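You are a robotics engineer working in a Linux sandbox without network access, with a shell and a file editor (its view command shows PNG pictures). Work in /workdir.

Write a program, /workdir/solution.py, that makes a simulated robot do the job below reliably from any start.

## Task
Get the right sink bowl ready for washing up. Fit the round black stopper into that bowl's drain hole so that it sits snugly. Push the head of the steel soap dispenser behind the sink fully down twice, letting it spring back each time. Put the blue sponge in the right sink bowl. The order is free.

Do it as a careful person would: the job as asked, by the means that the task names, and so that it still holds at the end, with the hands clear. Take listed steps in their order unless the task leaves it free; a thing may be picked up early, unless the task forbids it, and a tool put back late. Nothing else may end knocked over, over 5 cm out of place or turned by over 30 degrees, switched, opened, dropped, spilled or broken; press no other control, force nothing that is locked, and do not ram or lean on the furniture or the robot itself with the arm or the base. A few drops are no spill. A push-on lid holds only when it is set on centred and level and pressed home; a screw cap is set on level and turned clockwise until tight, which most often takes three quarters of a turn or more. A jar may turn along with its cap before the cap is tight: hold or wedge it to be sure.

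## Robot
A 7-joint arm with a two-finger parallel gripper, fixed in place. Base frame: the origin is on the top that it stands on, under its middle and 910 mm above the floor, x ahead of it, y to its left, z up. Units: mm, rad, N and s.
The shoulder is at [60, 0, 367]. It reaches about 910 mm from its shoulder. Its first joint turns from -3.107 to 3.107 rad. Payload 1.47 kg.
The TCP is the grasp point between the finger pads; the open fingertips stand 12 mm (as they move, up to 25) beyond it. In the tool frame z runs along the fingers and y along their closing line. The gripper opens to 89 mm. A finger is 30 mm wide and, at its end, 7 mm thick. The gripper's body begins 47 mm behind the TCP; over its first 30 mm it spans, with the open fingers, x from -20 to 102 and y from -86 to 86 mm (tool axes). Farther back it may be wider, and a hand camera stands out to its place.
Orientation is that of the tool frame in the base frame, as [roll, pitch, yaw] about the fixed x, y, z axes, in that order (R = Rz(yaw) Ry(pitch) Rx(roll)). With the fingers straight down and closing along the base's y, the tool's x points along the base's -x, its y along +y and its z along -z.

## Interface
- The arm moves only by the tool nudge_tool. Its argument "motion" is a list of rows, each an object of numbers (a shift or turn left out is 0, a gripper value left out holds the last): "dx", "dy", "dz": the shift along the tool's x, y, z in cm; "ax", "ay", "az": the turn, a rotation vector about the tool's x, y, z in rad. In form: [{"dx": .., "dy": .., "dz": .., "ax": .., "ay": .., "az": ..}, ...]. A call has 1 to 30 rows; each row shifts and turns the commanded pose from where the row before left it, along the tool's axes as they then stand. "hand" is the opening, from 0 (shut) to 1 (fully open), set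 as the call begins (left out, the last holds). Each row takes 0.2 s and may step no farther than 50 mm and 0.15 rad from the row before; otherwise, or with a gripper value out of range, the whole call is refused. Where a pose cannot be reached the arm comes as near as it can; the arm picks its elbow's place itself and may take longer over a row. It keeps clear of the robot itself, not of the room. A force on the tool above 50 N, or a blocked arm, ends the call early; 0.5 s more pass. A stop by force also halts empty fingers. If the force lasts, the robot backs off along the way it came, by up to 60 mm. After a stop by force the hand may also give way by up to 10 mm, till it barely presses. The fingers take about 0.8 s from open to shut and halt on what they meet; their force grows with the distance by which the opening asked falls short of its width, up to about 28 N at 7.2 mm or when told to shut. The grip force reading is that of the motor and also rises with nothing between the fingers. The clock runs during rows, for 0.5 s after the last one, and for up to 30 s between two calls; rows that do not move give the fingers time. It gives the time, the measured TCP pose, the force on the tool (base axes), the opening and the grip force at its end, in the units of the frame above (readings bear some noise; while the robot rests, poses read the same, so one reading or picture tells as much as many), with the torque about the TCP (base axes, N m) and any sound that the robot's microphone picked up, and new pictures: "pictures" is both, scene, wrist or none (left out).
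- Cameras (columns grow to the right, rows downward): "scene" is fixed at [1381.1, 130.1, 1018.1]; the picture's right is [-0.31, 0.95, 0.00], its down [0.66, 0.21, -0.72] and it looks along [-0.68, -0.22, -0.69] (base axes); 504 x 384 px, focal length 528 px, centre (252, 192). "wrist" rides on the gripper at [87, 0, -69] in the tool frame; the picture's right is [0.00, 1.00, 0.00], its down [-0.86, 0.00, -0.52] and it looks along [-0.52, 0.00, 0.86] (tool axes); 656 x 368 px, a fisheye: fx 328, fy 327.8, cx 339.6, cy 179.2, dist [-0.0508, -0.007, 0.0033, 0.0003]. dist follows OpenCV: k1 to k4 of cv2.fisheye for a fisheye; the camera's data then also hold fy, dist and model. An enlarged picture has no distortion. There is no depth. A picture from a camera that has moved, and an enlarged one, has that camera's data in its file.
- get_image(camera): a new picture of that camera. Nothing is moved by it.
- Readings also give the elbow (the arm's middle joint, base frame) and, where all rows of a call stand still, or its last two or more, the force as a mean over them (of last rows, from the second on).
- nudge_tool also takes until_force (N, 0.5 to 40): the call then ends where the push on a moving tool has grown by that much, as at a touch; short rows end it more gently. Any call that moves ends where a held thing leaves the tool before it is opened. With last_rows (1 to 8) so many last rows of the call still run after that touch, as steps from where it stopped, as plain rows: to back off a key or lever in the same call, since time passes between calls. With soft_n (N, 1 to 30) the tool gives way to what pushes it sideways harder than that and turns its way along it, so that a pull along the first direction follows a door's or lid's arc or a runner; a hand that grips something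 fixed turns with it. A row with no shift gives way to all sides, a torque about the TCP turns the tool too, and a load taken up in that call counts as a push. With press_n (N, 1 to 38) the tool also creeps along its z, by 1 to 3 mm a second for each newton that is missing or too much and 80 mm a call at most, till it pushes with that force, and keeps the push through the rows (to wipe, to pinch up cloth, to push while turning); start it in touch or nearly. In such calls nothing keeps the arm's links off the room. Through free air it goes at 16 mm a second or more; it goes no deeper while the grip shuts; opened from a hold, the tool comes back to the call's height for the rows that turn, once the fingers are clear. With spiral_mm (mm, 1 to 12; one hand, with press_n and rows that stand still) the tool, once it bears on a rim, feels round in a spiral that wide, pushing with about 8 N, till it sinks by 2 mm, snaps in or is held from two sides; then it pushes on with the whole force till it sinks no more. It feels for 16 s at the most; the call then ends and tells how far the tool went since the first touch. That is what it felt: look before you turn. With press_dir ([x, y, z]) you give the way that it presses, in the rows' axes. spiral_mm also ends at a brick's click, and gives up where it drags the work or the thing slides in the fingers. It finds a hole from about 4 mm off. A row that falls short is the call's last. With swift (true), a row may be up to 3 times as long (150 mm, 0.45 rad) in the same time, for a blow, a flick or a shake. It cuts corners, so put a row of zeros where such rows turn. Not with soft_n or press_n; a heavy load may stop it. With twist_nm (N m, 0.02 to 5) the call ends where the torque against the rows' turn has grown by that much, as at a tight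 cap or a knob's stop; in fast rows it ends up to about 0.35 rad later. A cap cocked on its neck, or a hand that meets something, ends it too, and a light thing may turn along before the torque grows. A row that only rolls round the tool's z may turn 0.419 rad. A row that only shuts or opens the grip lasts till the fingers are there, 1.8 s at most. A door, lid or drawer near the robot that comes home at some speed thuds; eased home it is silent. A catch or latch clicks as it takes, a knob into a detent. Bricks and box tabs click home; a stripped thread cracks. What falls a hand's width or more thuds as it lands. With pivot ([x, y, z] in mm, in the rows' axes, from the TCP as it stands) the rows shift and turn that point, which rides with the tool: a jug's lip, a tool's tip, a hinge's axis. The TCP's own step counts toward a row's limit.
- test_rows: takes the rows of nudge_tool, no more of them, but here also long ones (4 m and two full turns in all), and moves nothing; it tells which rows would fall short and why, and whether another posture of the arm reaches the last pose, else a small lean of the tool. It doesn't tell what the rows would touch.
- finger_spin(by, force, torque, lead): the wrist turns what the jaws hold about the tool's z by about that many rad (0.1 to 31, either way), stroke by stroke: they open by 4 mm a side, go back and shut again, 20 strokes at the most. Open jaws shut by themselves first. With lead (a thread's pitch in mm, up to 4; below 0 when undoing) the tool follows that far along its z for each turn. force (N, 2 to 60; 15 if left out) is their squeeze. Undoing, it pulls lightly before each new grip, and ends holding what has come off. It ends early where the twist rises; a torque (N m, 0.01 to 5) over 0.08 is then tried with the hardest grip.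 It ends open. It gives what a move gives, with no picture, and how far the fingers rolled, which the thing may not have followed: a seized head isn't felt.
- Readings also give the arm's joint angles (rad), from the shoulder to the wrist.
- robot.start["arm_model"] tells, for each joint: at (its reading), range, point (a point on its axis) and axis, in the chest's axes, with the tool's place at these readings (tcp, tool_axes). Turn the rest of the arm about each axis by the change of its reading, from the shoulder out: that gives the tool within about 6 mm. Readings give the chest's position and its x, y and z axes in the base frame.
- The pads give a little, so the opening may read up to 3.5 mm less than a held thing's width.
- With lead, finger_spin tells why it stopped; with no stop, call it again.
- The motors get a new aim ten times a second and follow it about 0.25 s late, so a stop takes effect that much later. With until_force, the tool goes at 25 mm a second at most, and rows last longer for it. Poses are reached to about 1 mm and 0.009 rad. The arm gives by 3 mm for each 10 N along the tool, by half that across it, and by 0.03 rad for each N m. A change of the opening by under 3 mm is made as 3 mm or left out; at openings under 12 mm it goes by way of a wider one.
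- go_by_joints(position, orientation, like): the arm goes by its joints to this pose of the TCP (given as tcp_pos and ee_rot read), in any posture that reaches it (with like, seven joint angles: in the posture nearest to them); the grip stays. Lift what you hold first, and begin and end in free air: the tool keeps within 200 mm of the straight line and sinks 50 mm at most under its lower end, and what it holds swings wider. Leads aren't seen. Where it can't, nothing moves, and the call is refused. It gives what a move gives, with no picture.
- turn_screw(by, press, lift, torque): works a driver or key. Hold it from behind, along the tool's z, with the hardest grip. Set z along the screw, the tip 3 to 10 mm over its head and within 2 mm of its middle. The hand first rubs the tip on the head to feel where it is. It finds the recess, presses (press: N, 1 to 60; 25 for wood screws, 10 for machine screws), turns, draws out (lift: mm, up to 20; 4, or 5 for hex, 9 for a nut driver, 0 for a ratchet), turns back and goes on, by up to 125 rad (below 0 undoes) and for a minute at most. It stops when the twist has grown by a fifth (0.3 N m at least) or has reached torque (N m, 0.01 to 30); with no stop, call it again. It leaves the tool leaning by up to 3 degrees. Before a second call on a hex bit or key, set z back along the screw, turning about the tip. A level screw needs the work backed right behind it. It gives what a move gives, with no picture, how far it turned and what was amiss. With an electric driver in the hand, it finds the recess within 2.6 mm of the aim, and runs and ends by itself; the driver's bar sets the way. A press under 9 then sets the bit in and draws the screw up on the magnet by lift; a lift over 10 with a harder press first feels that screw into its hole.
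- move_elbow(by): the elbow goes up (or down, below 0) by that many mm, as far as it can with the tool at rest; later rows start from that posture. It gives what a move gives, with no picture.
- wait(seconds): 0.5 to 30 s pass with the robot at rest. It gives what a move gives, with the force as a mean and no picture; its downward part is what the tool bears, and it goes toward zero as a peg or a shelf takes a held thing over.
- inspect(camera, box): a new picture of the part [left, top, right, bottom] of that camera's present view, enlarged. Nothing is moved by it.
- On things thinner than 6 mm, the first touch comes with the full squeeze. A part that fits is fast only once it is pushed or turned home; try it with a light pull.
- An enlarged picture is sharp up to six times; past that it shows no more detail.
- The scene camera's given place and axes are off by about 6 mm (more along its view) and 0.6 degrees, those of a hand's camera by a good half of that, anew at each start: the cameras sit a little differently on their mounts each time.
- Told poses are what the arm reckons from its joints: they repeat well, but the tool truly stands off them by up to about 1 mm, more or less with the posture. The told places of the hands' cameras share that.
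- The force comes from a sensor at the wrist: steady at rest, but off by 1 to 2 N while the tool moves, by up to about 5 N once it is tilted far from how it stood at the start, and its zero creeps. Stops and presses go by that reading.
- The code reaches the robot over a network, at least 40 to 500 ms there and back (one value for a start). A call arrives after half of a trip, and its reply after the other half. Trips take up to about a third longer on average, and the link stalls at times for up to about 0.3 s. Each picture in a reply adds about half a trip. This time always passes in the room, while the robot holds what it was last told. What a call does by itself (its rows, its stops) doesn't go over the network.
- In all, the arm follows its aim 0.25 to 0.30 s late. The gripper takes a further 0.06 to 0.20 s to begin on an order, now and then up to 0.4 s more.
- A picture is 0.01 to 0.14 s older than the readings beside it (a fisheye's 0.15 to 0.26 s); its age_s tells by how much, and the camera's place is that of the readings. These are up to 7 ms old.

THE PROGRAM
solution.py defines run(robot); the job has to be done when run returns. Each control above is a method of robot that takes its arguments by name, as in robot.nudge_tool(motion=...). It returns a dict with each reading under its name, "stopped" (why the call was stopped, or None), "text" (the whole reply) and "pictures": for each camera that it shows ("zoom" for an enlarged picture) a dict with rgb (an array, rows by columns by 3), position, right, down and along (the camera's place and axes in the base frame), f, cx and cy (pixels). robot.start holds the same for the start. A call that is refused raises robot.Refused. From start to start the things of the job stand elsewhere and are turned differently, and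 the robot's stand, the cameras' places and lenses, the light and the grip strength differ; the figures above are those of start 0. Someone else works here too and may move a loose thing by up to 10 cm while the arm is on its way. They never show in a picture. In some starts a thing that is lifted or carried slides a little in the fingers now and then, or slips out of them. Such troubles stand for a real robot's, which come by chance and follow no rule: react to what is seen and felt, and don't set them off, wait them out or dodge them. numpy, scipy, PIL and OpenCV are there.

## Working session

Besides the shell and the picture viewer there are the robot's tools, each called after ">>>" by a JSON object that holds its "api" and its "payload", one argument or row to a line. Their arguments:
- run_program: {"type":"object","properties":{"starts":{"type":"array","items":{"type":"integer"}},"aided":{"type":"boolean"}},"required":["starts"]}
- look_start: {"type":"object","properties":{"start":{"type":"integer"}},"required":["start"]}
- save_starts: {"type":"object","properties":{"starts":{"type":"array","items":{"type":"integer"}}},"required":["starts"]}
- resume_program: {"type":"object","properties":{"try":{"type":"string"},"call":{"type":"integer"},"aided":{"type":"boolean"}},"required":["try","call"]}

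Start 0 reads:
clock: 0.0
tcp_pos: [416.2, 67.6, 420.4]
ee_rot: [3.14, 0.002, 3.14]
contact_force: [0.0, 0.0, 0.0]
moment: [0.0, 0.0, 0.0]
finger_gap: 88.7
finger_force: 0.0
joint angles: [1.466, -0.784, -0.881, 2.122, -0.576, 1.58, -2.391]
elbow: [81.1, -186.1, 598.1]
chest position: [-0.1, -0.1, 366.9]
chest axes: [[1.0, -0.0004, 0.0], [0.0004, 1.0, 0.0], [0.0, 0.0, 1.0]]
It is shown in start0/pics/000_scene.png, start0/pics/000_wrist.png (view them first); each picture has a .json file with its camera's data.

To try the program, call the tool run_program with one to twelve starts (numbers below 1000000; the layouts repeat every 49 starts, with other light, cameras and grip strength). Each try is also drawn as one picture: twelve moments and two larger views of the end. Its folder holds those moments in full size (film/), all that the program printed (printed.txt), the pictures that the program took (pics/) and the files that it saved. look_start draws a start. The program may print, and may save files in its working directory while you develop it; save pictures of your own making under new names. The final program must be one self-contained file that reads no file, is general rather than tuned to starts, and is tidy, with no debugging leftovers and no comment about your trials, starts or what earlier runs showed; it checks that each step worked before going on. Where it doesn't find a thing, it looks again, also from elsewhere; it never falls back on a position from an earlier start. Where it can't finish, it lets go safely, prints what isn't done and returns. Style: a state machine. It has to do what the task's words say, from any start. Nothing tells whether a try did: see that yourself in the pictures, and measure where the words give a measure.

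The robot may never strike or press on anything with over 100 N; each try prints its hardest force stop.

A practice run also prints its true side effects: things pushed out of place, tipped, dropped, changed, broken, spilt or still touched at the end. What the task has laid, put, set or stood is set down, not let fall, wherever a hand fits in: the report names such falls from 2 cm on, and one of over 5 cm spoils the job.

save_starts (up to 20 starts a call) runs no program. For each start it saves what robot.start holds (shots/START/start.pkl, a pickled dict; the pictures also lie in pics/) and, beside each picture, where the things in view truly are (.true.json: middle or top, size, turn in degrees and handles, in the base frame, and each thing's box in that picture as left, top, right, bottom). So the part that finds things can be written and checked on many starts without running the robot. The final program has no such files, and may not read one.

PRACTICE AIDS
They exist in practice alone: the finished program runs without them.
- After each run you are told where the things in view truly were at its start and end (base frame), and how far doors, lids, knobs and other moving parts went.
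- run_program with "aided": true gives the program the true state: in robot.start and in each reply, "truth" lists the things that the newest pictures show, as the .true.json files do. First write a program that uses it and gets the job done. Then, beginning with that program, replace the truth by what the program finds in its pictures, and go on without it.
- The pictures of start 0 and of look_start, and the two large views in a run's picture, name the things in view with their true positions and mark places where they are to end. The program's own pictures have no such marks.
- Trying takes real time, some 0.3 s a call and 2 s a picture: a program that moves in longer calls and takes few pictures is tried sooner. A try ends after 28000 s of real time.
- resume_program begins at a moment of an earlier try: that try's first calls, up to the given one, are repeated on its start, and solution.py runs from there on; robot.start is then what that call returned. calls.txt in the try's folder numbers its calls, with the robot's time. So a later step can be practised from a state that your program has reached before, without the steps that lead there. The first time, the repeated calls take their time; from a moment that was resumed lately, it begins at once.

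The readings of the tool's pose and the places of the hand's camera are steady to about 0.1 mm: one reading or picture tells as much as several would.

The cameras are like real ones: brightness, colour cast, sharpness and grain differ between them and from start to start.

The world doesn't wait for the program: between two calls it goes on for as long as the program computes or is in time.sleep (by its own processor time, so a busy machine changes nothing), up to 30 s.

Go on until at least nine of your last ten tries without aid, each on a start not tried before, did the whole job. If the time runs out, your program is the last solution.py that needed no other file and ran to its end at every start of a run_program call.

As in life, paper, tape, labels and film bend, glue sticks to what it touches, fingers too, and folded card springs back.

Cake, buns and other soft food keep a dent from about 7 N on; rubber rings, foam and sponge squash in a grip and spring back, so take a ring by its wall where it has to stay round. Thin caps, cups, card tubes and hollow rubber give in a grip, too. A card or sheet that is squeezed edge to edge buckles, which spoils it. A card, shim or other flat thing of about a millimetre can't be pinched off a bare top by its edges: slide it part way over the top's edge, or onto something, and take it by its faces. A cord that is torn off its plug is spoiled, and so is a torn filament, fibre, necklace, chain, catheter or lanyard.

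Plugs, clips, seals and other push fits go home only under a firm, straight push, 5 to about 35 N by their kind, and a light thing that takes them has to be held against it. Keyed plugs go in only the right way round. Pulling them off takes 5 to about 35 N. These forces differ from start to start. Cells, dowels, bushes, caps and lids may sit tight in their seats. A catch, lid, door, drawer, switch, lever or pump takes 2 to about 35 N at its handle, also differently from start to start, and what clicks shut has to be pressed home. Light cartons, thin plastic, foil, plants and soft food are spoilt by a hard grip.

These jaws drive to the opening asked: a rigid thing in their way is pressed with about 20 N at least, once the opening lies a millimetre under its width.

```bash
cd /workdir; ls -laR . | head -50; cat start0/pics/*.json; nproc; free -g; python3 -V
```

```text
.:
total 16
drwxr-xr-x  4 agent agent 4096 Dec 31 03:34 .
drwxr-xr-x 22 root  root  4096 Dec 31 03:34 ..
drwxr-xr-x  2 agent agent 4096 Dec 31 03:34 pics
drwxr-xr-x  3 agent agent 4096 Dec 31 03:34 start0

./pics:
total 8
drwxr-xr-x 2 agent agent 4096 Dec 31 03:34 .
drwxr-xr-x 4 agent agent 4096 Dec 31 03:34 ..

./start0:
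total 12
drwxr-xr-x 3 agent agent 4096 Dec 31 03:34 .
drwxr-xr-x 4 agent agent 4096 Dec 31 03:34 ..
drwxr-xr-x 2 agent agent 4096 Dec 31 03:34 pics

./start0/pics:
total 632
drwxr-xr-x 2 agent agent   4096 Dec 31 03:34 .
drwxr-xr-x 3 agent agent   4096 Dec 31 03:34 ..
-rw-r--r-- 1 agent agent    196 Jan  1  1970 000_scene.json
-rw-r--r-- 1 agent agent 306922 Jan  1  1970 000_scene.png
-rw-r--r-- 1 agent agent    265 Jan  1  1970 000_wrist.json
-rw-r--r-- 1 agent agent 322456 Jan  1  1970 000_wrist.png
{"position": [1381.1, 130.1, 1018.1], "right": [-0.3051, 0.9523, 0.0], "down": [0.6617, 0.212, -0.7192], "along": [-0.6849, -0.2194, -0.6948], "f": 527.5, "cx": 252.0, "cy": 192.0, "age_s": 0.052}{"position": [329.2, 68.6, 490.1], "right": [0.0002, 1.0, 0.0022], "down": [0.855, -0.0013, 0.5187], "along": [0.5187, 0.0018, -0.855], "f": 328.0, "cx": 339.6, "cy": 179.2, "fy": 327.8, "dist": [-0.0508, -0.007, 0.0033, 0.0003], "model": "fisheye", "age_s": 0.196}2
               total        used        free      shared  buff/cache   available
Mem:               3           0           3           0           0           3
Swap:              0           0           0
Python 3.13.15
```

View /workdir/start0/pics/000_scene.png

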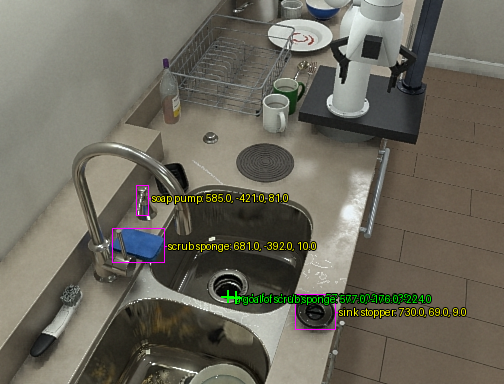

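View /workdir/start0/pics/000_wrist.png

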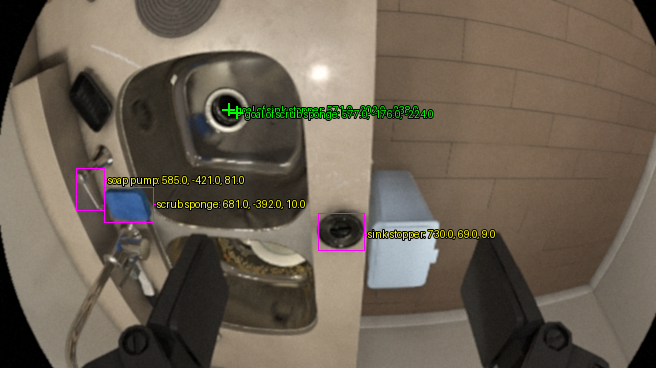

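>>> {"api": "save_starts", "payload": {
  "starts": [0,1,2,3,4,5,6,7,8,9,10,11,12,13,14,15,16,17,18,19]
}}

```text
shots/0: start.pkl, pics/000_scene.true.json, pics/000_wrist.true.json
shots/1: start.pkl, pics/000_scene.true.json, pics/000_wrist.true.json
shots/2: start.pkl, pics/000_scene.true.json, pics/000_wrist.true.json
shots/3: start.pkl, pics/000_scene.true.json, pics/000_wrist.true.json
shots/4: start.pkl, pics/000_scene.true.json, pics/000_wrist.true.json
shots/5: start.pkl, pics/000_scene.true.json, pics/000_wrist.true.json
shots/6: start.pkl, pics/000_scene.true.json, pics/000_wrist.true.json
shots/7: start.pkl, pics/000_scene.true.json, pics/000_wrist.true.json
shots/8: start.pkl, pics/000_scene.true.json, pics/000_wrist.true.json
shots/9: start.pkl, pics/000_scene.true.json, pics/000_wrist.true.json
shots/10: start.pkl, pics/000_scene.true.json, pics/000_wrist.true.json
shots/11: start.pkl, pics/000_scene.true.json, pics/000_wrist.true.json
shots/12: start.pkl, pics/000_scene.true.json, pics/000_wrist.true.json
shots/13: start.pkl, pics/000_scene.true.json, pics/000_wrist.true.json
shots/14: start.pkl, pics/000_scene.true.json, pics/000_wrist.true.json
shots/15: start.pkl, pics/000_scene.true.json, pics/000_wrist.true.json
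shots/16: start.pkl, pics/000_scene.true.json, pics/000_wrist.true.json
shots/17: start.pkl, pics/000_scene.true.json, pics/000_wrist.true.json
shots/18: start.pkl, pics/000_scene.true.json, pics/000_wrist.true.json
shots/19: start.pkl, pics/000_scene.true.json, pics/000_wrist.true.json
```

>>> {"api": "look_start", "payload": {
  "start": 1
}}

```text
clock: 0.0
tcp_pos: [249.9, -311.4, 407.3]
ee_rot: [-3.14, 0.0, 3.141]
contact_force: [0.0, 0.0, 0.0]
moment: [0.0, 0.0, 0.0]
finger_gap: 88.9
finger_force: 0.1
joint angles: [-1.108, -0.391, 0.07, 2.196, 0.026, 1.335, 2.093]
elbow: [35.1, 58.0, 657.8]
chest position: [0.0, -0.1, 366.9]
chest axes: [[1.0, 0.0, 0.0], [0.0, 1.0, 0.0], [0.0, 0.0, 1.0]]
pictures: runs/002_start1/pics/000_scene.png, runs/002_start1/pics/000_wrist.png
```

>>> {"api": "save_starts", "payload": {
  "starts": [20,21,22,23,24,25,26,27,28,29,30,31,32,33,34,35,36,37,38,39]
}}

```text
shots/20: start.pkl, pics/000_scene.true.json, pics/000_wrist.true.json
shots/21: start.pkl, pics/000_scene.true.json, pics/000_wrist.true.json
shots/22: start.pkl, pics/000_scene.true.json, pics/000_wrist.true.json
shots/23: start.pkl, pics/000_scene.true.json, pics/000_wrist.true.json
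shots/24: start.pkl, pics/000_scene.true.json, pics/000_wrist.true.json
shots/25: start.pkl, pics/000_scene.true.json, pics/000_wrist.true.json
shots/26: start.pkl, pics/000_scene.true.json, pics/000_wrist.true.json
shots/27: start.pkl, pics/000_scene.true.json, pics/000_wrist.true.json
shots/28: start.pkl, pics/000_scene.true.json, pics/000_wrist.true.json
shots/29: start.pkl, pics/000_scene.true.json, pics/000_wrist.true.json
shots/30: start.pkl, pics/000_scene.true.json, pics/000_wrist.true.json
shots/31: start.pkl, pics/000_scene.true.json, pics/000_wrist.true.json
shots/32: start.pkl, pics/000_scene.true.json, pics/000_wrist.true.json
shots/33: start.pkl, pics/000_scene.true.json, pics/000_wrist.true.json
shots/34: start.pkl, pics/000_scene.true.json, pics/000_wrist.true.json
shots/35: start.pkl, pics/000_scene.true.json, pics/000_wrist.true.json
shots/36: start.pkl, pics/000_scene.true.json, pics/000_wrist.true.json
shots/37: start.pkl, pics/000_scene.true.json, pics/000_wrist.true.json
shots/38: start.pkl, pics/000_scene.true.json, pics/000_wrist.true.json
shots/39: start.pkl, pics/000_scene.true.json, pics/000_wrist.true.json
```

```bash
cd /workdir; ls -R shots/0; cat shots/0/pics/*.true.json; python3 -c "
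import pickle,pprint
d=pickle.load(open('shots/0/start.pkl','rb'))
for k,v in d.items():
    if k=='pictures':
        for c,p in v.items(): print(c,{a:(b.shape if hasattr(b,'shape') and b.ndim>1 else b) for a,b in p.items()})
    else: print(k,repr(v))
"; pip list 2>/dev/null
```

```text
shots/0:
pics
start.pkl

shots/0/pics:
000_scene.json
000_scene.png
000_scene.true.json
000_wrist.json
000_wrist.png
000_wrist.true.json
{"time_s": 0.0, "things": [{"name": "sink stopper", "centre": [730.0, 69.0, 9.0], "size": [89.0, 89.0, 17.0], "yaw": -173.0, "tilt": 0, "foot_top_z": [0.0, 17.0], "box": [295, 294, 335, 329]}, {"name": "disposer mouth", "top": [571.0, -202.0, -238.0], "size": [86.0, 86.0], "yaw": 180.0}, {"name": "soap pump", "centre": [585.0, -421.0, 81.0], "handles": [[569.0, -426.0, 94.0]], "moves": "slides", "axis": [0.0, 0.0, -1.0], "now": -0.0, "shut_open": [0.0, 14.0], "box": [136, 185, 148, 215]}, {"name": "scrub sponge", "centre": [681.0, -392.0, 10.0], "corners": [[649.0, -445.0, 13.0], [713.0, -445.0, 13.0], [713.0, -339.0, 13.0], [649.0, -339.0, 18.0]], "top_z": 20.0, "box": [112, 228, 164, 262]}, {"name": "right sink bowl", "top": [577.0, -176.0, -224.0], "size": [257.0, 267.0], "yaw": 180.0}]}{"time_s": 0.0, "things": [{"name": "sink stopper", "centre": [730.0, 69.0, 9.0], "size": [89.0, 89.0, 17.0], "yaw": -173.0, "tilt": 0, "foot_top_z": [0.0, 17.0], "box": [318, 213, 364, 250]}, {"name": "disposer mouth", "top": [571.0, -202.0, -238.0], "size": [86.0, 86.0], "yaw": 180.0}, {"name": "soap pump", "centre": [585.0, -421.0, 81.0], "handles": [[569.0, -426.0, 94.0]], "moves": "slides", "axis": [0.0, 0.0, -1.0], "now": -0.0, "shut_open": [0.0, 14.0], "box": [76, 168, 104, 210]}, {"name": "scrub sponge", "centre": [681.0, -392.0, 10.0], "corners": [[649.0, -445.0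, 13.0], [713.0, -445.0, 13.0], [713.0, -339.0, 13.0], [649.0, -339.0, 18.0]], "top_z": 20.0, "box": [104, 187, 153, 222]}, {"name": "right sink bowl", "top": [577.0, -176.0, -224.0], "size": [257.0, 267.0], "yaw": 180.0}]}stopped None
text 'clock: 0.0\ntcp_pos: [416.2, 67.6, 420.4]\nee_rot: [3.14, 0.002, 3.14]\ncontact_force: [0.0, 0.0, 0.0]\nmoment: [0.0, 0.0, 0.0]\nfinger_gap: 88.7\nfinger_force: 0.0\njoint angles: [1.466, -0.784, -0.881, 2.122, -0.576, 1.58, -2.391]\nelbow: [81.1, -186.1, 598.1]\nchest position: [-0.1, -0.1, 366.9]\nchest axes: [[1.0, -0.0004, 0.0], [0.0004, 1.0, 0.0], [0.0, 0.0, 1.0]]'
clock 0.0
tcp_pos [416.2, 67.6, 420.4]
ee_rot [3.14, 0.002, 3.14]
contact_force [0.0, 0.0, 0.0]
moment [0.0, 0.0, 0.0]
finger_gap 88.7
finger_force 0.0
joint angles [1.466, -0.784, -0.881, 2.122, -0.576, 1.58, -2.391]
elbow [81.1, -186.1, 598.1]
chest position [-0.1, -0.1, 366.9]
chest axes [[1.0, -0.0004, 0.0], [0.0004, 1.0, 0.0], [0.0, 0.0, 1.0]]
scene {'position': array([1381.1,  130.1, 1018.1]), 'right': array([-0.3051,  0.9523,  0.    ]), 'down': array([ 0.6617,  0.212 , -0.7192]), 'along': array([-0.6849, -0.2194, -0.6948]), 'f': 527.5, 'cx': 252.0, 'cy': 192.0, 'age_s': 0.052, 'rgb': (384, 504, 3)}
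wrist {'position': array([329.2,  68.6, 490.1]), 'right': array([2.0e-04, 1.0e+00, 2.2e-03]), 'down': array([ 0.855 , -0.0013,  0.5187]), 'along': array([ 0.5187,  0.0018, -0.855 ]), 'f': 328.0, 'cx': 339.6, 'cy': 179.2, 'fy': 327.8, 'dist': array([-0.0508, -0.007 ,  0.0033,  0.0003]), 'model': 'fisheye', 'age_s': 0.196, 'rgb': (368, 656, 3)}
arm_model {'at': [1.46608, -0.78313, -0.88069, 2.12284, -0.57596, 1.57917, -2.39128], 'range': [[-3.05433, 3.05433], [-2.02458, 2.05949], [-3.05433, 3.05433], [-0.05236, 3.15905], [-3.05433, 3.05433], [-1.65806, 3.10669], [-3.05433, 3.05433]], 'point': [[60.0, 0.0, 0.0], [60.0, 0.0, 0.0], [38.4, -205.6, 207.7], [81.1, -186.2, 231.3], [360.0, 15.8, 300.0], [360.0, 15.8, 300.0], [415.9, 67.7, 203.2]], 'axis': [[0.0, 0.0, 1.0], [-0.9945, 0.1045, 0.0], [-0.0737, -0.7016, 0.7088], [-0.576, 0.6101, 0.544], [0.7319, 0.6814, 0.0108], [-0.6814, 0.7319, -0.0006], [0.0022, 0.0012, -1.0]], 'slides': [False, False, False, False, False, False, False], 'tcp': [416.2, 67.9, 53.4], 'tool_axes': [[-1.0, 0.0007, -0.0022], [0.0007, 1.0, 0.0012], [0.0022, 0.0012, -1.0]]}
```

>>> {"api": "save_starts", "payload": {
  "starts": [40,41,42,43,44,45,46,47,48,49,50,51,52,53,54,55,56,57,58,59]
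}}

```text
shots/40: start.pkl, pics/000_scene.true.json, pics/000_wrist.true.json
shots/41: start.pkl, pics/000_scene.true.json, pics/000_wrist.true.json
shots/42: start.pkl, pics/000_scene.true.json, pics/000_wrist.true.json
shots/43: start.pkl, pics/000_scene.true.json, pics/000_wrist.true.json
shots/44: start.pkl, pics/000_scene.true.json, pics/000_wrist.true.json
shots/45: start.pkl, pics/000_scene.true.json, pics/000_wrist.true.json
shots/46: start.pkl, pics/000_scene.true.json, pics/000_wrist.true.json
shots/47: start.pkl, pics/000_scene.true.json, pics/000_wrist.true.json
shots/48: start.pkl, pics/000_scene.true.json, pics/000_wrist.true.json
shots/49: start.pkl, pics/000_scene.true.json, pics/000_wrist.true.json
shots/50: start.pkl, pics/000_scene.true.json, pics/000_wrist.true.json
shots/51: start.pkl, pics/000_scene.true.json, pics/000_wrist.true.json
shots/52: start.pkl, pics/000_scene.true.json, pics/000_wrist.true.json
shots/53: start.pkl, pics/000_scene.true.json, pics/000_wrist.true.json
shots/54: start.pkl, pics/000_scene.true.json, pics/000_wrist.true.json
shots/55: start.pkl, pics/000_scene.true.json, pics/000_wrist.true.json
shots/56: start.pkl, pics/000_scene.true.json, pics/000_wrist.true.json
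shots/57: start.pkl, pics/000_scene.true.json, pics/000_wrist.true.json
shots/58: start.pkl, pics/000_scene.true.json, pics/000_wrist.true.json
shots/59: start.pkl, pics/000_scene.true.json, pics/000_wrist.true.json
```

```bash
cd /workdir; cat > tab.py <<'E'
import json,pickle,glob,os
import numpy as np
for s in range(60):
    if not os.path.exists(f'shots/{s}'): continue
    d=pickle.load(open(f'shots/{s}/start.pkl','rb'))
    T={}
    for c in('scene','wrist'):
        for t in json.load(open(f'shots/{s}/pics/000_{c}.true.json'))['things']: T[t['name']]=t
    f=lambda v:' '.join('%5d'%x for x in v)
    g=lambda n,k:T[n][k] if n in T else [0]
    sp=T.get('scrub sponge')
    c=np.array(sp['corners']); e=c[2]-c[1]
    print('%2d'%s,'tcp',f(d['tcp_pos']),'|stp',f(g('sink stopper','centre')),T['sink stopper']['yaw'],'|drn',f(g('disposer mouth','top')),T['disposer mouth']['yaw'],'|pmp',f(g('soap pump','centre')),f(g('soap pump','handles')[0]),'|spg',f(sp['centre']),'%4d'%np.degrees(np.arctan2(e[1],e[0])),'|cam',f(d['pictures']['scene']['position']))
E
python3 tab.py
python3 -c "
from PIL import Image
for k in range(0,24,12):
  for c,(w,h) in (('scene',(504,384)),('wrist',(656,368))):
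    n=4 if c=='scene' else 3
    im=Image.new('RGB',(w*n,h*(12//n)))
    for i in range(12): im.paste(Image.open(f'shots/{k+i}/pics/000_{c}.png'),(w*(i%n),h*(i//n)))
    im.save(f'/tmp/m_{c}_{k}.png')
"
```

```text
 0 tcp   416    67   420 |stp   730    69     9 -173.0 |drn   571  -202  -238 180.0 |pmp   585  -421    81   569  -426    94 |spg   681  -392    10   90 |cam  1381   130  1018
 1 tcp   249  -311   407 |stp   605    80     9 102.0 |drn   571  -202  -238 -180.0 |pmp   585  -420    81   569  -426    94 |spg   681  -392    10   90 |cam  1003  -320   835
 2 tcp   299  -336   430 |stp   740    70     9 -86.0 |drn   571  -202  -238 -180.0 |pmp   585  -420    81   569  -426    94 |spg   681  -392    10   90 |cam   922   484   651
 3 tcp   374  -140   440 |stp   811    80     9 82.0 |drn   571  -202  -238 180.0 |pmp   585  -421    81   569  -426    94 |spg   681  -392    10   90 |cam   827   358   840
 4 tcp   208  -325   372 |stp   562    58     9 -154.0 |drn   571  -202  -238 -180.0 |pmp   585  -420    81   569  -426    94 |spg   681  -392    10   90 |cam  1133   267  1100
 5 tcp   381   -90   436 |stp   578    68     9 -38.0 |drn   571  -202  -238 180.0 |pmp   585  -421    81   569  -426    94 |spg   681  -392    10   90 |cam  1070  -467   749
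 6 tcp   394    64   345 |stp   563    54     9 -63.0 |drn   521  -202  -238 -180.0 |pmp   535  -420    81   519  -426    94 |spg   631  -392    10   90 |cam   637   451   778
 7 tcp   469    77   393 |stp   858    77     9 -158.0 |drn   671  -202  -238 180.0 |pmp   685  -421    81   669  -426    94 |spg   781  -392    10   90 |cam  1126   158   831
 8 tcp   377   104   429 |stp   328    68     9 -99.0 |drn   571  -202  -238 180.0 |pmp   585  -421    81   569  -426    94 |spg   681  -392    10   90 |cam  1184   -93   621
 9 tcp   457   -71   385 |stp   546    55     9 45.0 |drn   621  -202  -238 180.0 |pmp   635  -421    81   619  -426    94 |spg   731  -392    10   90 |cam   966   340   745
10 tcp   196  -406   412 |stp   588    78     9 77.0 |drn   571  -202  -238 -180.0 |pmp   585  -420    81   569  -426    94 |spg   681  -392    10   90 |cam   207   458   788
11 tcp   465   -36   431 |stp   599    74     9 158.0 |drn   521  -202  -238 180.0 |pmp   535  -421    81   519  -426    94 |spg   631  -392    10   90 |cam  1233   -91   608
12 tcp   375   110   435 |stp   304    28     9 -8.0 |drn   571  -202  -238 180.0 |pmp   585  -421    81   569  -426    94 |spg   681  -392    10   90 |cam   839   349   754
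13 tcp   410  -126   433 |stp   422    51     9 138.0 |drn   571  -202  -238 180.0 |pmp   585  -421    81   569  -426    94 |spg   681  -392    10   90 |cam   401   627  1118
14 tcp   406    33   369 |stp   388    72     9 -126.0 |drn   521  -202  -238 180.0 |pmp   535  -421    81   519  -426    94 |spg   631  -392    10   90 |cam   907   418   664
15 tcp   438  -136   361 |stp   764    77     9 -158.0 |drn   621  -202  -238 180.0 |pmp   635  -421    81   619  -426    94 |spg   731  -392    10   90 |cam   974   503   634
16 tcp   203  -462   437 |stp   454    73     9 63.0 |drn   571  -202  -238 180.0 |pmp   585  -421    81   569  -426    94 |spg   681  -392    10   90 |cam  1093   190   748
17 tcp   438    -2   345 |stp   660    60     9 -73.0 |drn   571  -202  -238 180.0 |pmp   585  -421    81   569  -426    94 |spg   681  -392    10   90 |cam   837   451   720
18 tcp   174  -391   363 |stp   485    63     9 -162.0 |drn   621  -202  -238 -180.0 |pmp   635  -420    81   619  -426    94 |spg   731  -392    10   90 |cam   860   335   803
19 tcp   378    99   401 |stp   644    69     9 2.0 |drn   571  -202  -238 180.0 |pmp   585  -421    81   569  -426    94 |spg   681  -392    10   90 |cam  1098   281   672
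20 tcp   369   129   376 |stp   792    61     9 -37.0 |drn   571  -202  -238 180.0 |pmp   585  -421    81   569  -426    94 |spg   681  -392    10   90 |cam  1165   365   593
21 tcp   416  -202   357 |stp   567    85     9 -172.0 |drn   521  -202  -238 180.0 |pmp   535  -421    81   519  -426    94 |spg   631  -392    10   90 |cam   833   337   813
22 tcp   373    26   374 |stp   780    46     9 96.0 |drn   571  -202  -238 -180.0 |pmp   585  -420    81   569  -426    94 |spg   681  -392    10   90 |cam  1229  -156   730
23 tcp   429  -238   351 |stp   315    25     9 125.0 |drn   521  -202  -238 -180.0 |pmp   535  -420    81   519  -426    94 |spg   631  -392    10   90 |cam   754   297   820
24 tcp   426    39   346 |stp   513    75     9 116.0 |drn   621  -202  -238 180.0 |pmp   635  -421    81   619  -426    94 |spg   731  -392    10   90 |cam   642   391   853
25 tcp   456    31   360 |stp   380    23     9 -138.0 |drn   571  -202  -238 180.0 |pmp   585  -421    81   569  -426    94 |spg   681  -392    10   90 |cam  1026   119   747
26 tcp   383    82   377 |stp   743    74     9 -165.0 |drn   571  -202  -238 180.0 |pmp   585  -421    81   569  -426    94 |spg   681  -392    10   90 |cam   970   493   624
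27 tcp   379   -99   430 |stp   536    77     9 -85.0 |drn   571  -202  -238 180.0 |pmp   585  -421    81   569  -426    94 |spg   681  -392    10   90 |cam  1109   262   669
28 tcp   273  -271   369 |stp   567    70     9 -85.0 |drn   521  -202  -238 -180.0 |pmp   535  -420    81   519  -426    94 |spg   631  -392    10   90 |cam  1445   298  1380
29 tcp   390    24   361 |stp   483    46     9 -82.0 |drn   571  -202  -238 -180.0 |pmp   585  -420    81   569  -426    94 |spg   681  -392    10   90 |cam   915   336   747
30 tcp   203  -364   428 |stp   705    58     9 -47.0 |drn   521  -202  -238 -180.0 |pmp   535  -420    81   519  -426    94 |spg   631  -392    10   90 |cam   503   480   803
31 tcp   447  -118   381 |stp   565    69     9 -12.0 |drn   521  -202  -238 180.0 |pmp   535  -421    81   519  -426    94 |spg   631  -392    10   90 |cam   690   419   802
32 tcp   459   -60   388 |stp   436    64     9 125.0 |drn   571  -202  -238 180.0 |pmp   585  -421    81   569  -426    94 |spg   681  -392    10   90 |cam   762   336   838
33 tcp   231  -342   404 |stp   403    56     9 156.0 |drn   571  -202  -238 -180.0 |pmp   585  -420    81   569  -426    94 |spg   681  -392    10   90 |cam   592   458   797
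34 tcp   286  -382   390 |stp   439    66     9 112.0 |drn   571  -202  -238 180.0 |pmp   585  -421    81   569  -426    94 |spg   681  -392    10   90 |cam   785   380   798
35 tcp   201  -485   438 |stp   747    58     9 75.0 |drn   571  -202  -238 180.0 |pmp   585  -421    81   569  -426    94 |spg   681  -392    10   90 |cam   982   389   773
36 tcp   207  -305   394 |stp   410    56     9 116.0 |drn   571  -202  -238 180.0 |pmp   585  -421    81   569  -426    94 |spg   681  -392    10   90 |cam  1171    45   639
37 tcp   250  -447   392 |stp   363   -22     9 -180.0 |drn   571  -202  -238 180.0 |pmp   585  -421    81   569  -426    94 |spg   681  -392    10   90 |cam   973  -332   815
38 tcp   389  -360   411 |stp   693    78     9 99.0 |drn   571  -202  -238 -180.0 |pmp   585  -420    81   569  -426    94 |spg   681  -392    10   90 |cam   910   377   765
39 tcp   409  -261   442 |stp   420    51     9 57.0 |drn   571  -202  -238 180.0 |pmp   585  -421    81   569  -426    94 |spg   681  -392    10   90 |cam  1081   318   588
40 tcp   396  -237   348 |stp   510    55     9 -67.0 |drn   621  -202  -238 180.0 |pmp   635  -421    81   619  -426    94 |spg   731  -392    10   90 |cam   966   374   711
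41 tcp   357  -102   420 |stp   316     5     9 76.0 |drn   521  -202  -238 180.0 |pmp   535  -421    81   519  -426    94 |spg   631  -392    10   90 |cam  1380  -110   871
42 tcp   380    90   363 |stp   471    62     9 37.0 |drn   571  -202  -238 180.0 |pmp   585  -421    81   569  -426    94 |spg   681  -392    10   90 |cam  1026    45   814
43 tcp   416  -201   357 |stp   441    57     9 93.0 |drn   571  -202  -238 180.0 |pmp   585  -421    81   569  -426    94 |spg   681  -392    10   90 |cam  1073   313   617
44 tcp   464    11   358 |stp   319    64     9 163.0 |drn   571  -202  -238 180.0 |pmp   585  -421    81   569  -426    94 |spg   681  -392    10   90 |cam   821   422   735
45 tcp   378   102   445 |stp   583    57     9 -157.0 |drn   621  -202  -238 180.0 |pmp   635  -421    81   619  -426    94 |spg   731  -392    10   90 |cam  1294   124   552
46 tcp   257  -283   346 |stp   643    71     9 -19.0 |drn   621  -202  -238 -180.0 |pmp   635  -420    81   619  -426    94 |spg   731  -392    10   90 |cam   846   344   810
47 tcp   343  -165   418 |stp   446    60     9 60.0 |drn   621  -202  -238 180.0 |pmp   635  -421    81   619  -426    94 |spg   731  -392    10   90 |cam  1053   -15   824
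48 tcp   214  -322   451 |stp   407    40     9 -51.0 |drn   571  -202  -238 180.0 |pmp   585  -421    81   569  -426    94 |spg   681  -392    10   90 |cam  1066   293   616
49 tcp   184  -469   436 |stp   730    69     9 -173.0 |drn   571  -202  -238 -180.0 |pmp   585  -420    81   569  -426    94 |spg   681  -392    10   90 |cam   893   355   847
50 tcp   383   -79   416 |stp   605    80     9 102.0 |drn   571  -202  -238 180.0 |pmp   585  -421    81   569  -426    94 |spg   681  -392    10   90 |cam   873   696   996
51 tcp   396     1   420 |stp   740    70     9 -86.0 |drn   571  -202  -238 180.0 |pmp   585  -421    81   569  -426    94 |spg   681  -392    10   90 |cam   362   391   818
52 tcp   338  -139   435 |stp   811    80     9 82.0 |drn   571  -202  -238 180.0 |pmp   585  -421    81   569  -426    94 |spg   681  -392    10   90 |cam  1250  -133   741
53 tcp   428     3   423 |stp   562    58     9 -154.0 |drn   571  -202  -238 180.0 |pmp   585  -421    81   569  -426    94 |spg   681  -392    10   90 |cam   837   327   817
54 tcp   199  -488   403 |stp   578    68     9 -38.0 |drn   571  -202  -238 180.0 |pmp   585  -421    81   569  -426    94 |spg   681  -392    10   90 |cam  1117   329   574
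55 tcp   321  -332   450 |stp   563    54     9 -63.0 |drn   521  -202  -238 180.0 |pmp   535  -421    81   519  -426    94 |spg   631  -392    10   90 |cam   967   667   936
56 tcp   279  -294   398 |stp   858    77     9 -158.0 |drn   671  -202  -238 -180.0 |pmp   685  -420    81   669  -426    94 |spg   781  -392    10   90 |cam   763   431   799
57 tcp   453  -205   438 |stp   328    68     9 -99.0 |drn   571  -202  -238 180.0 |pmp   585  -421    81   569  -426    94 |spg   681  -392    10   90 |cam  1216  -107   570
58 tcp   293  -330   392 |stp   546    55     9 45.0 |drn   621  -202  -238 -180.0 |pmp   635  -420    81   619  -426    94 |spg   731  -392    10   90 |cam   656   472   768
59 tcp   247  -270   352 |stp   588    78     9 76.0 |drn   571  -202  -238 180.0 |pmp   585  -421    81   569  -426    94 |spg   681  -392    10   90 |cam  1140   289   584
```

View /tmp/m_scene_0.png

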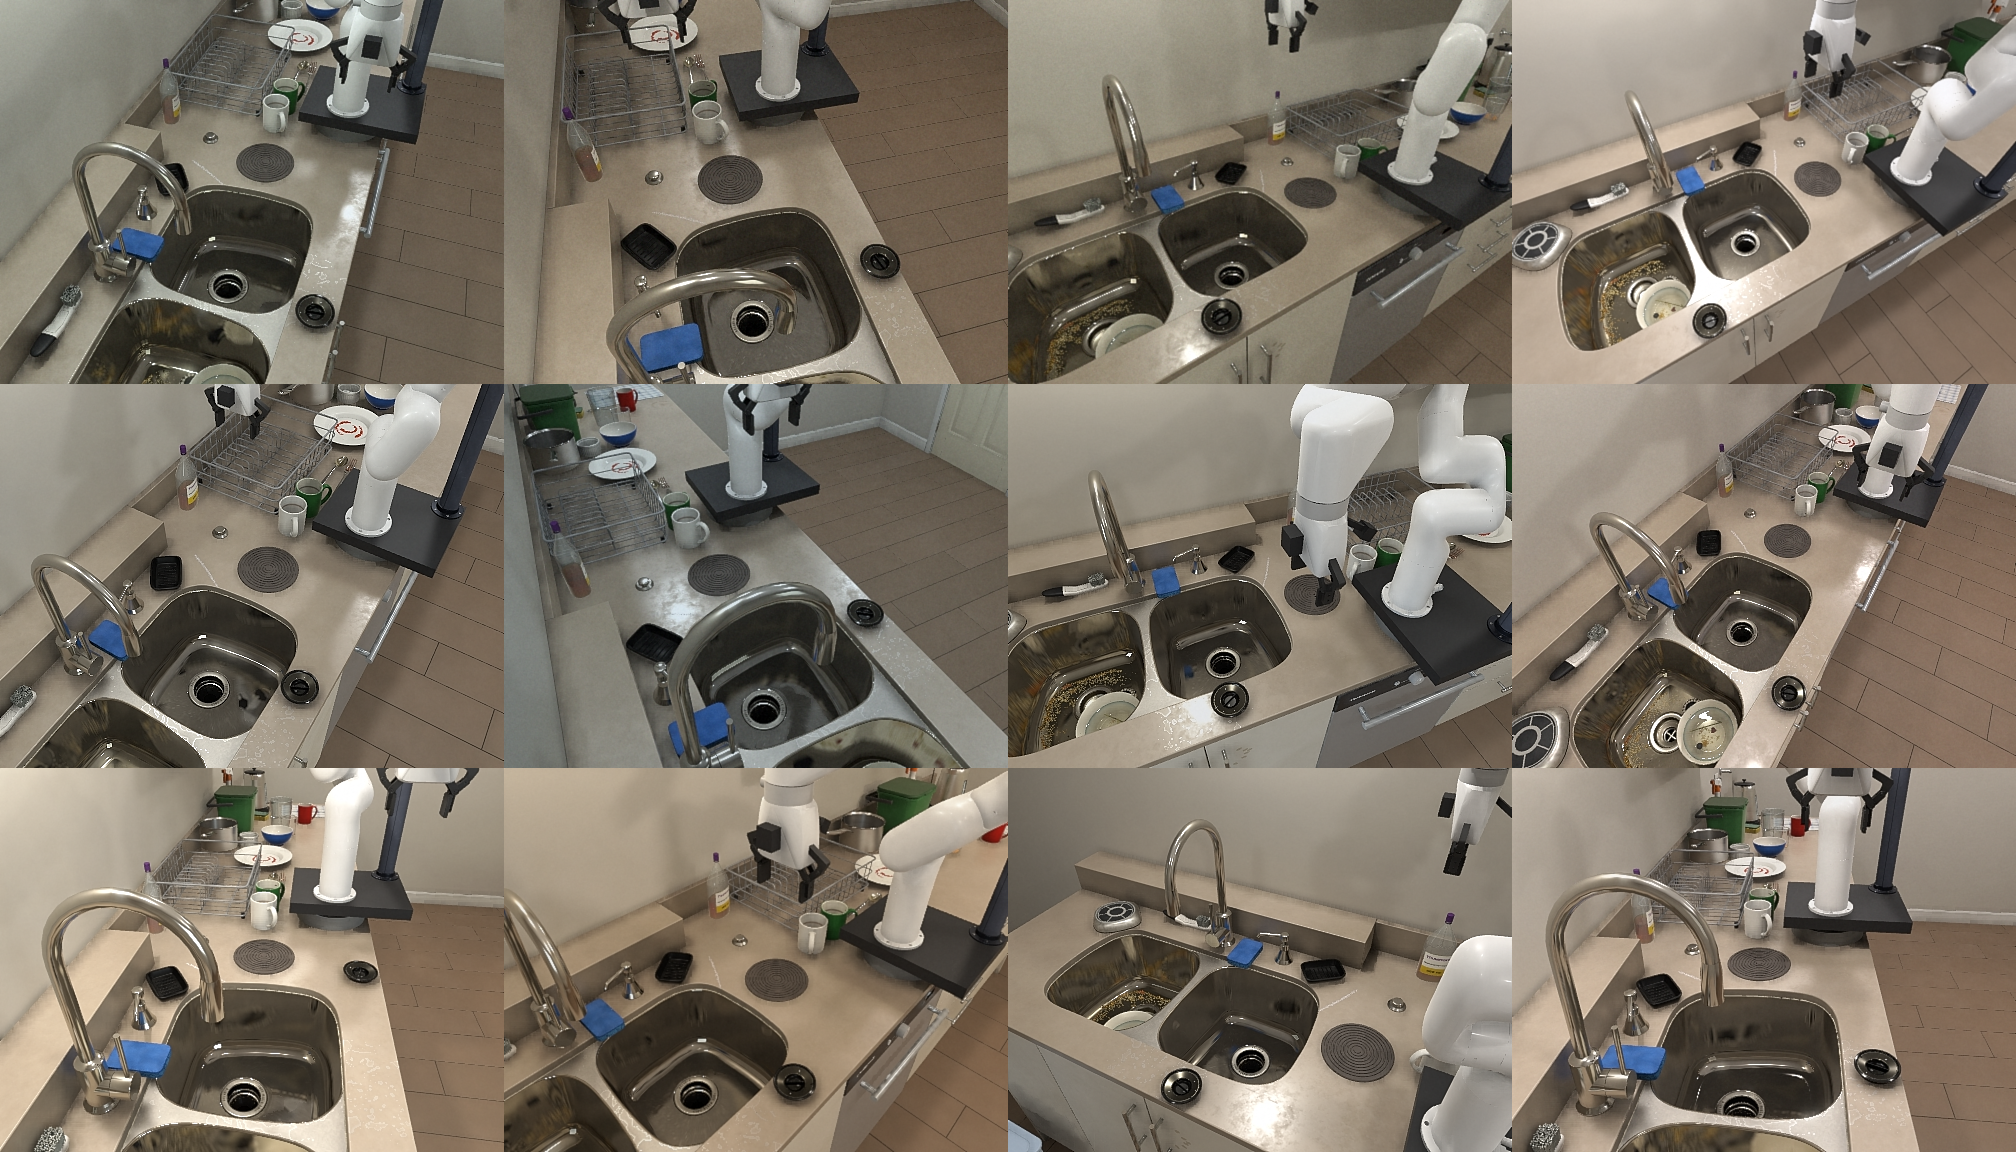

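View /tmp/m_wrist_0.png

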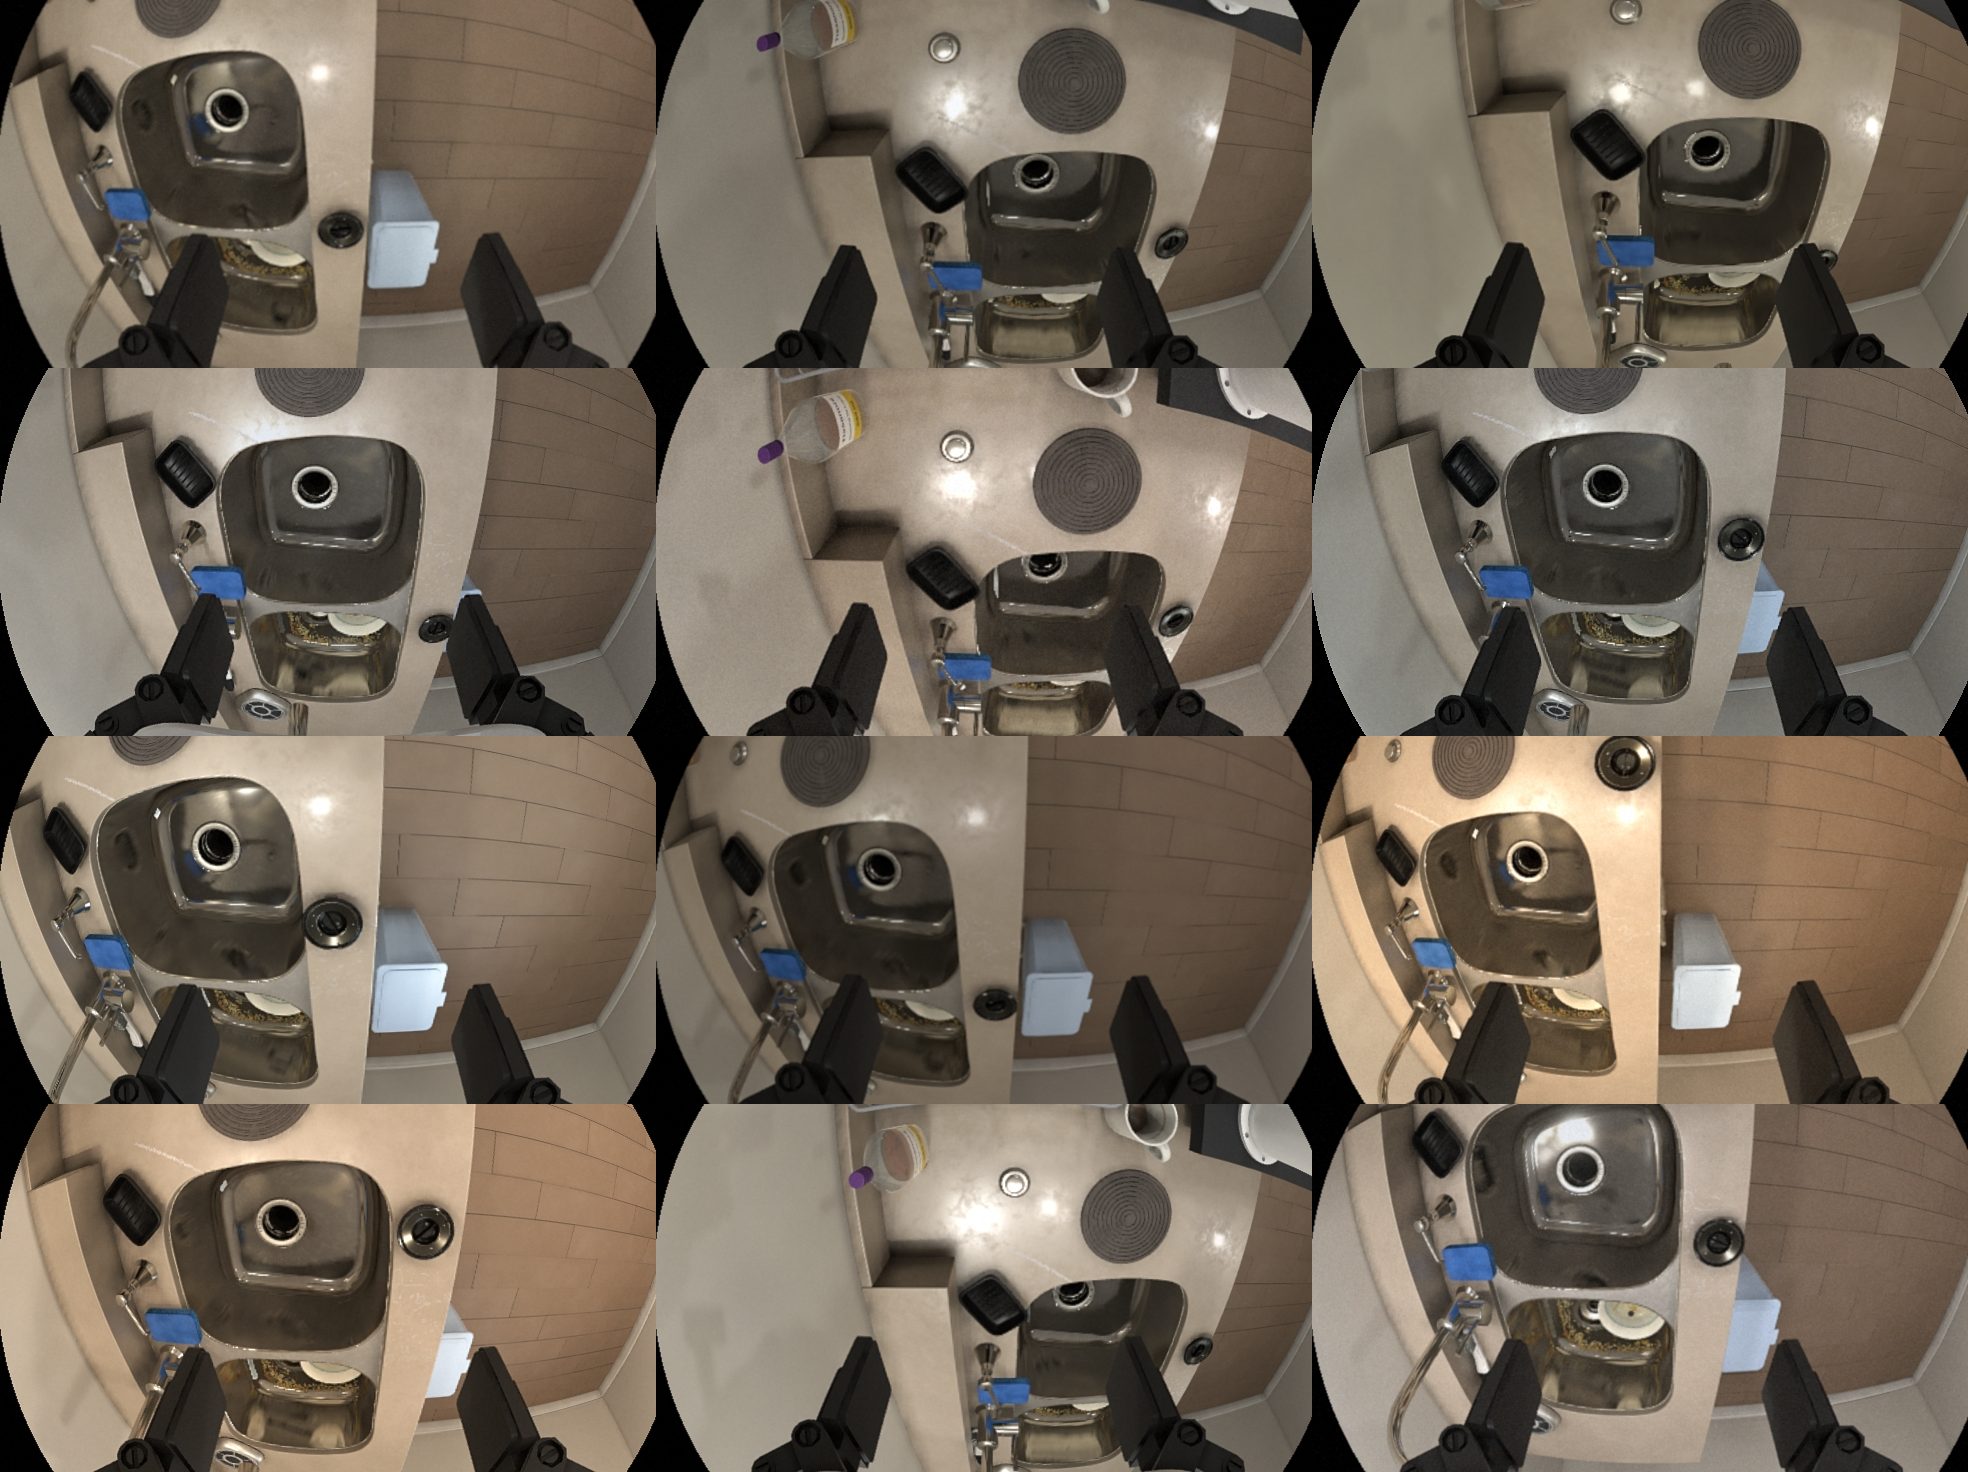

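```bash
mkdir -p /workdir/dev && cd /workdir && cat > dev/base.py <<'E'
import numpy as np, cv2, pickle
from scipy.spatial.transform import Rotation as Rot

def rpy(e): return Rot.from_euler('xyz', e).as_matrix()
def rv(v): return Rot.from_rotvec(v).as_matrix()
DOWN = np.diag([-1., 1., -1.])
def down(yaw=0.0): return rv([0, 0, yaw]) @ DOWN

class Arm:
    def __init__(s, robot):
        s.r = robot; s.take(robot.start); s.log=[]
    def take(s, d):
        s.d = d
        s.p = np.array(d['tcp_pos'], float); s.R = rpy(d['ee_rot'])
        s.q = np.array(d['joint angles']); s.F=np.array(d['contact_force'])
        return d
    def rows(s, p, R, step=45., ang=0.14, p0=None, R0=None):
        p0 = s.p if p0 is None else p0; R0 = s.R if R0 is None else R0
        w = Rot.from_matrix(R0.T @ R).as_rotvec()
        n = max(1, int(np.ceil(max(np.linalg.norm(p - p0) / step, np.linalg.norm(w) / ang))))
        out = []
        for i in range(n):
            d = (R0 @ rv(w * i / n)).T @ (p - p0) / n / 10
            out.append(dict(dx=float(d[0]), dy=float(d[1]), dz=float(d[2]), ax=float(w[0]/n), ay=float(w[1]/n), az=float(w[2]/n)))
        return out
    def move(s, p, R=None, step=45., ang=0.14, **k):
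        p = np.array(p, float); R = s.R if R is None else R
        rows = s.rows(p, R, step, ang)
        for i in range(0, len(rows), 30):
            d = s.take(s.r.nudge_tool(motion=rows[i:i+30], **k))
            if d['stopped']: break
        print('move', p.round(1), '->', s.p, 'rot err %.3f' % Rot.from_matrix(R.T @ s.R).magnitude(), 'F', s.F, 'q', s.q, 'gap', d['finger_gap'], d['stopped'])
        return d
    def hand(s, h, n=1, **k):
        d = s.take(s.r.nudge_tool(motion=[{}]*n, hand=h, **k)); print('hand', h, d['finger_gap'], d['finger_force'], s.p, s.F); return d
    def snap(s, name, cam='wrist', box=None):
        d = s.r.get_image(camera=cam) if box is None else s.r.inspect(camera=cam, box=[int(b) for b in box])
        pic = d['pictures'][cam if box is None else 'zoom']
        pickle.dump(dict(pic=pic, p=s.p, R=s.R, truth=d.get('truth')), open(name + '.pkl', 'wb'))
        cv2.imwrite(name + '.png', pic['rgb'][:, :, ::-1])
        return pic

def project(pic, P):
    P = np.asarray(P, float)
    A = np.array([pic['right'], pic['down'], pic['along']])
    c = (P - pic['position']) @ A.T
    if pic.get('model') == 'fisheye':
        r = np.hypot(c[..., 0], c[..., 1]); t = np.arctan2(r, c[..., 2]); k = pic['dist']; t2 = t * t
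        td = t * (1 + t2 * (k[0] + t2 * (k[1] + t2 * (k[2] + t2 * k[3]))))
        g = td / np.maximum(r, 1e-9)
        return np.stack([pic['cx'] + pic['f'] * c[..., 0] * g, pic['cy'] + pic['fy'] * c[..., 1] * g], -1)
    return np.stack([pic['cx'] + pic['f'] * c[..., 0] / c[..., 2], pic['cy'] + pic['f'] * c[..., 1] / c[..., 2]], -1)

def ray(pic, uv):
    uv = np.asarray(uv, float)
    x = (uv[..., 0] - pic['cx']) / pic['f']; y = (uv[..., 1] - pic['cy']) / pic.get('fy', pic['f'])
    if pic.get('model') == 'fisheye':
        td = np.maximum(np.hypot(x, y), 1e-9); t = td.copy(); k = pic['dist']
        for _ in range(12):
            t2 = t * t; t = td / (1 + t2 * (k[0] + t2 * (k[1] + t2 * (k[2] + t2 * k[3]))))
        c = np.stack([x / td * np.sin(t), y / td * np.sin(t), np.cos(t)], -1)
    else:
        c = np.stack([x, y, np.ones_like(x)], -1); c /= np.linalg.norm(c, axis=-1, keepdims=True)
    return c @ np.array([pic['right'], pic['down'], pic['along']])

def onplane(pic, uv, z):
    d = ray(pic, uv); return pic['position'] + d * ((z - pic['position'][2]) / d[..., 2])[..., None]

def truth(d): 
    t = d['truth']
    if isinstance(t, dict): t = t.get('things', t)
    return {x['name']: x for x in t}
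E
cat > dev/e1.py <<'E'
def run(robot):
    a = Arm(robot)
    print(robot.start['truth'])
    T = truth(robot.start)
    S = np.array(T['sink stopper']['centre']); D = np.array(T['disposer mouth']['top'])
    def zoom(name, P, r, cam='wrist'):
        pic = a.snap(name, cam)
        u = project(pic, P); h = r * pic['f'] / np.linalg.norm(P - pic['position'])
        z = a.snap(name + '_z', cam, [u[0]-h, u[1]-h, u[0]+h, u[1]+h])
        print({k: (v if k != 'rgb' else v.shape) for k, v in z.items()})
    zoom('sc_stop', S, 70, 'scene')
    zoom('sc_pump', D+[50,-210,290], 130, 'scene')
    a.move([S[0], S[1], 200], down(0)); zoom('s1', S, 60)
    a.move([S[0], S[1], 70], down(0)); zoom('s2', S, 60)
    a.move([S[0]+70, S[1], 45], down(0)); zoom('s3', S, 60)
    a.move([S[0]-70, S[1], 45], down(0)); zoom('s4', S, 60)
    a.move([S[0]-70, S[1], 200], down(0))
    a.move([D[0], D[1]+40, 200], down(0)); zoom('d1', D, 80)
    a.move([D[0], D[1]+40, 200], down(-1.57)); zoom('p1', D+[50,-210,290], 130)
    a.move([D[0], D[1]+20, 60], down(-1.57)); zoom('p2', D+[50,-210,290], 130)
    a.move([D[0], D[1]+20, -60], down(-1.57)); zoom('d2', D, 80)
    a.move([D[0], D[1]+10, -160], down(-1.57)); zoom('d3', D, 80); a.snap('d3s','scene')
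    a.move([D[0], D[1]+20, 200], down(-1.57))
E
cat dev/base.py dev/e1.py > solution.py
```

```text
(no output)
```

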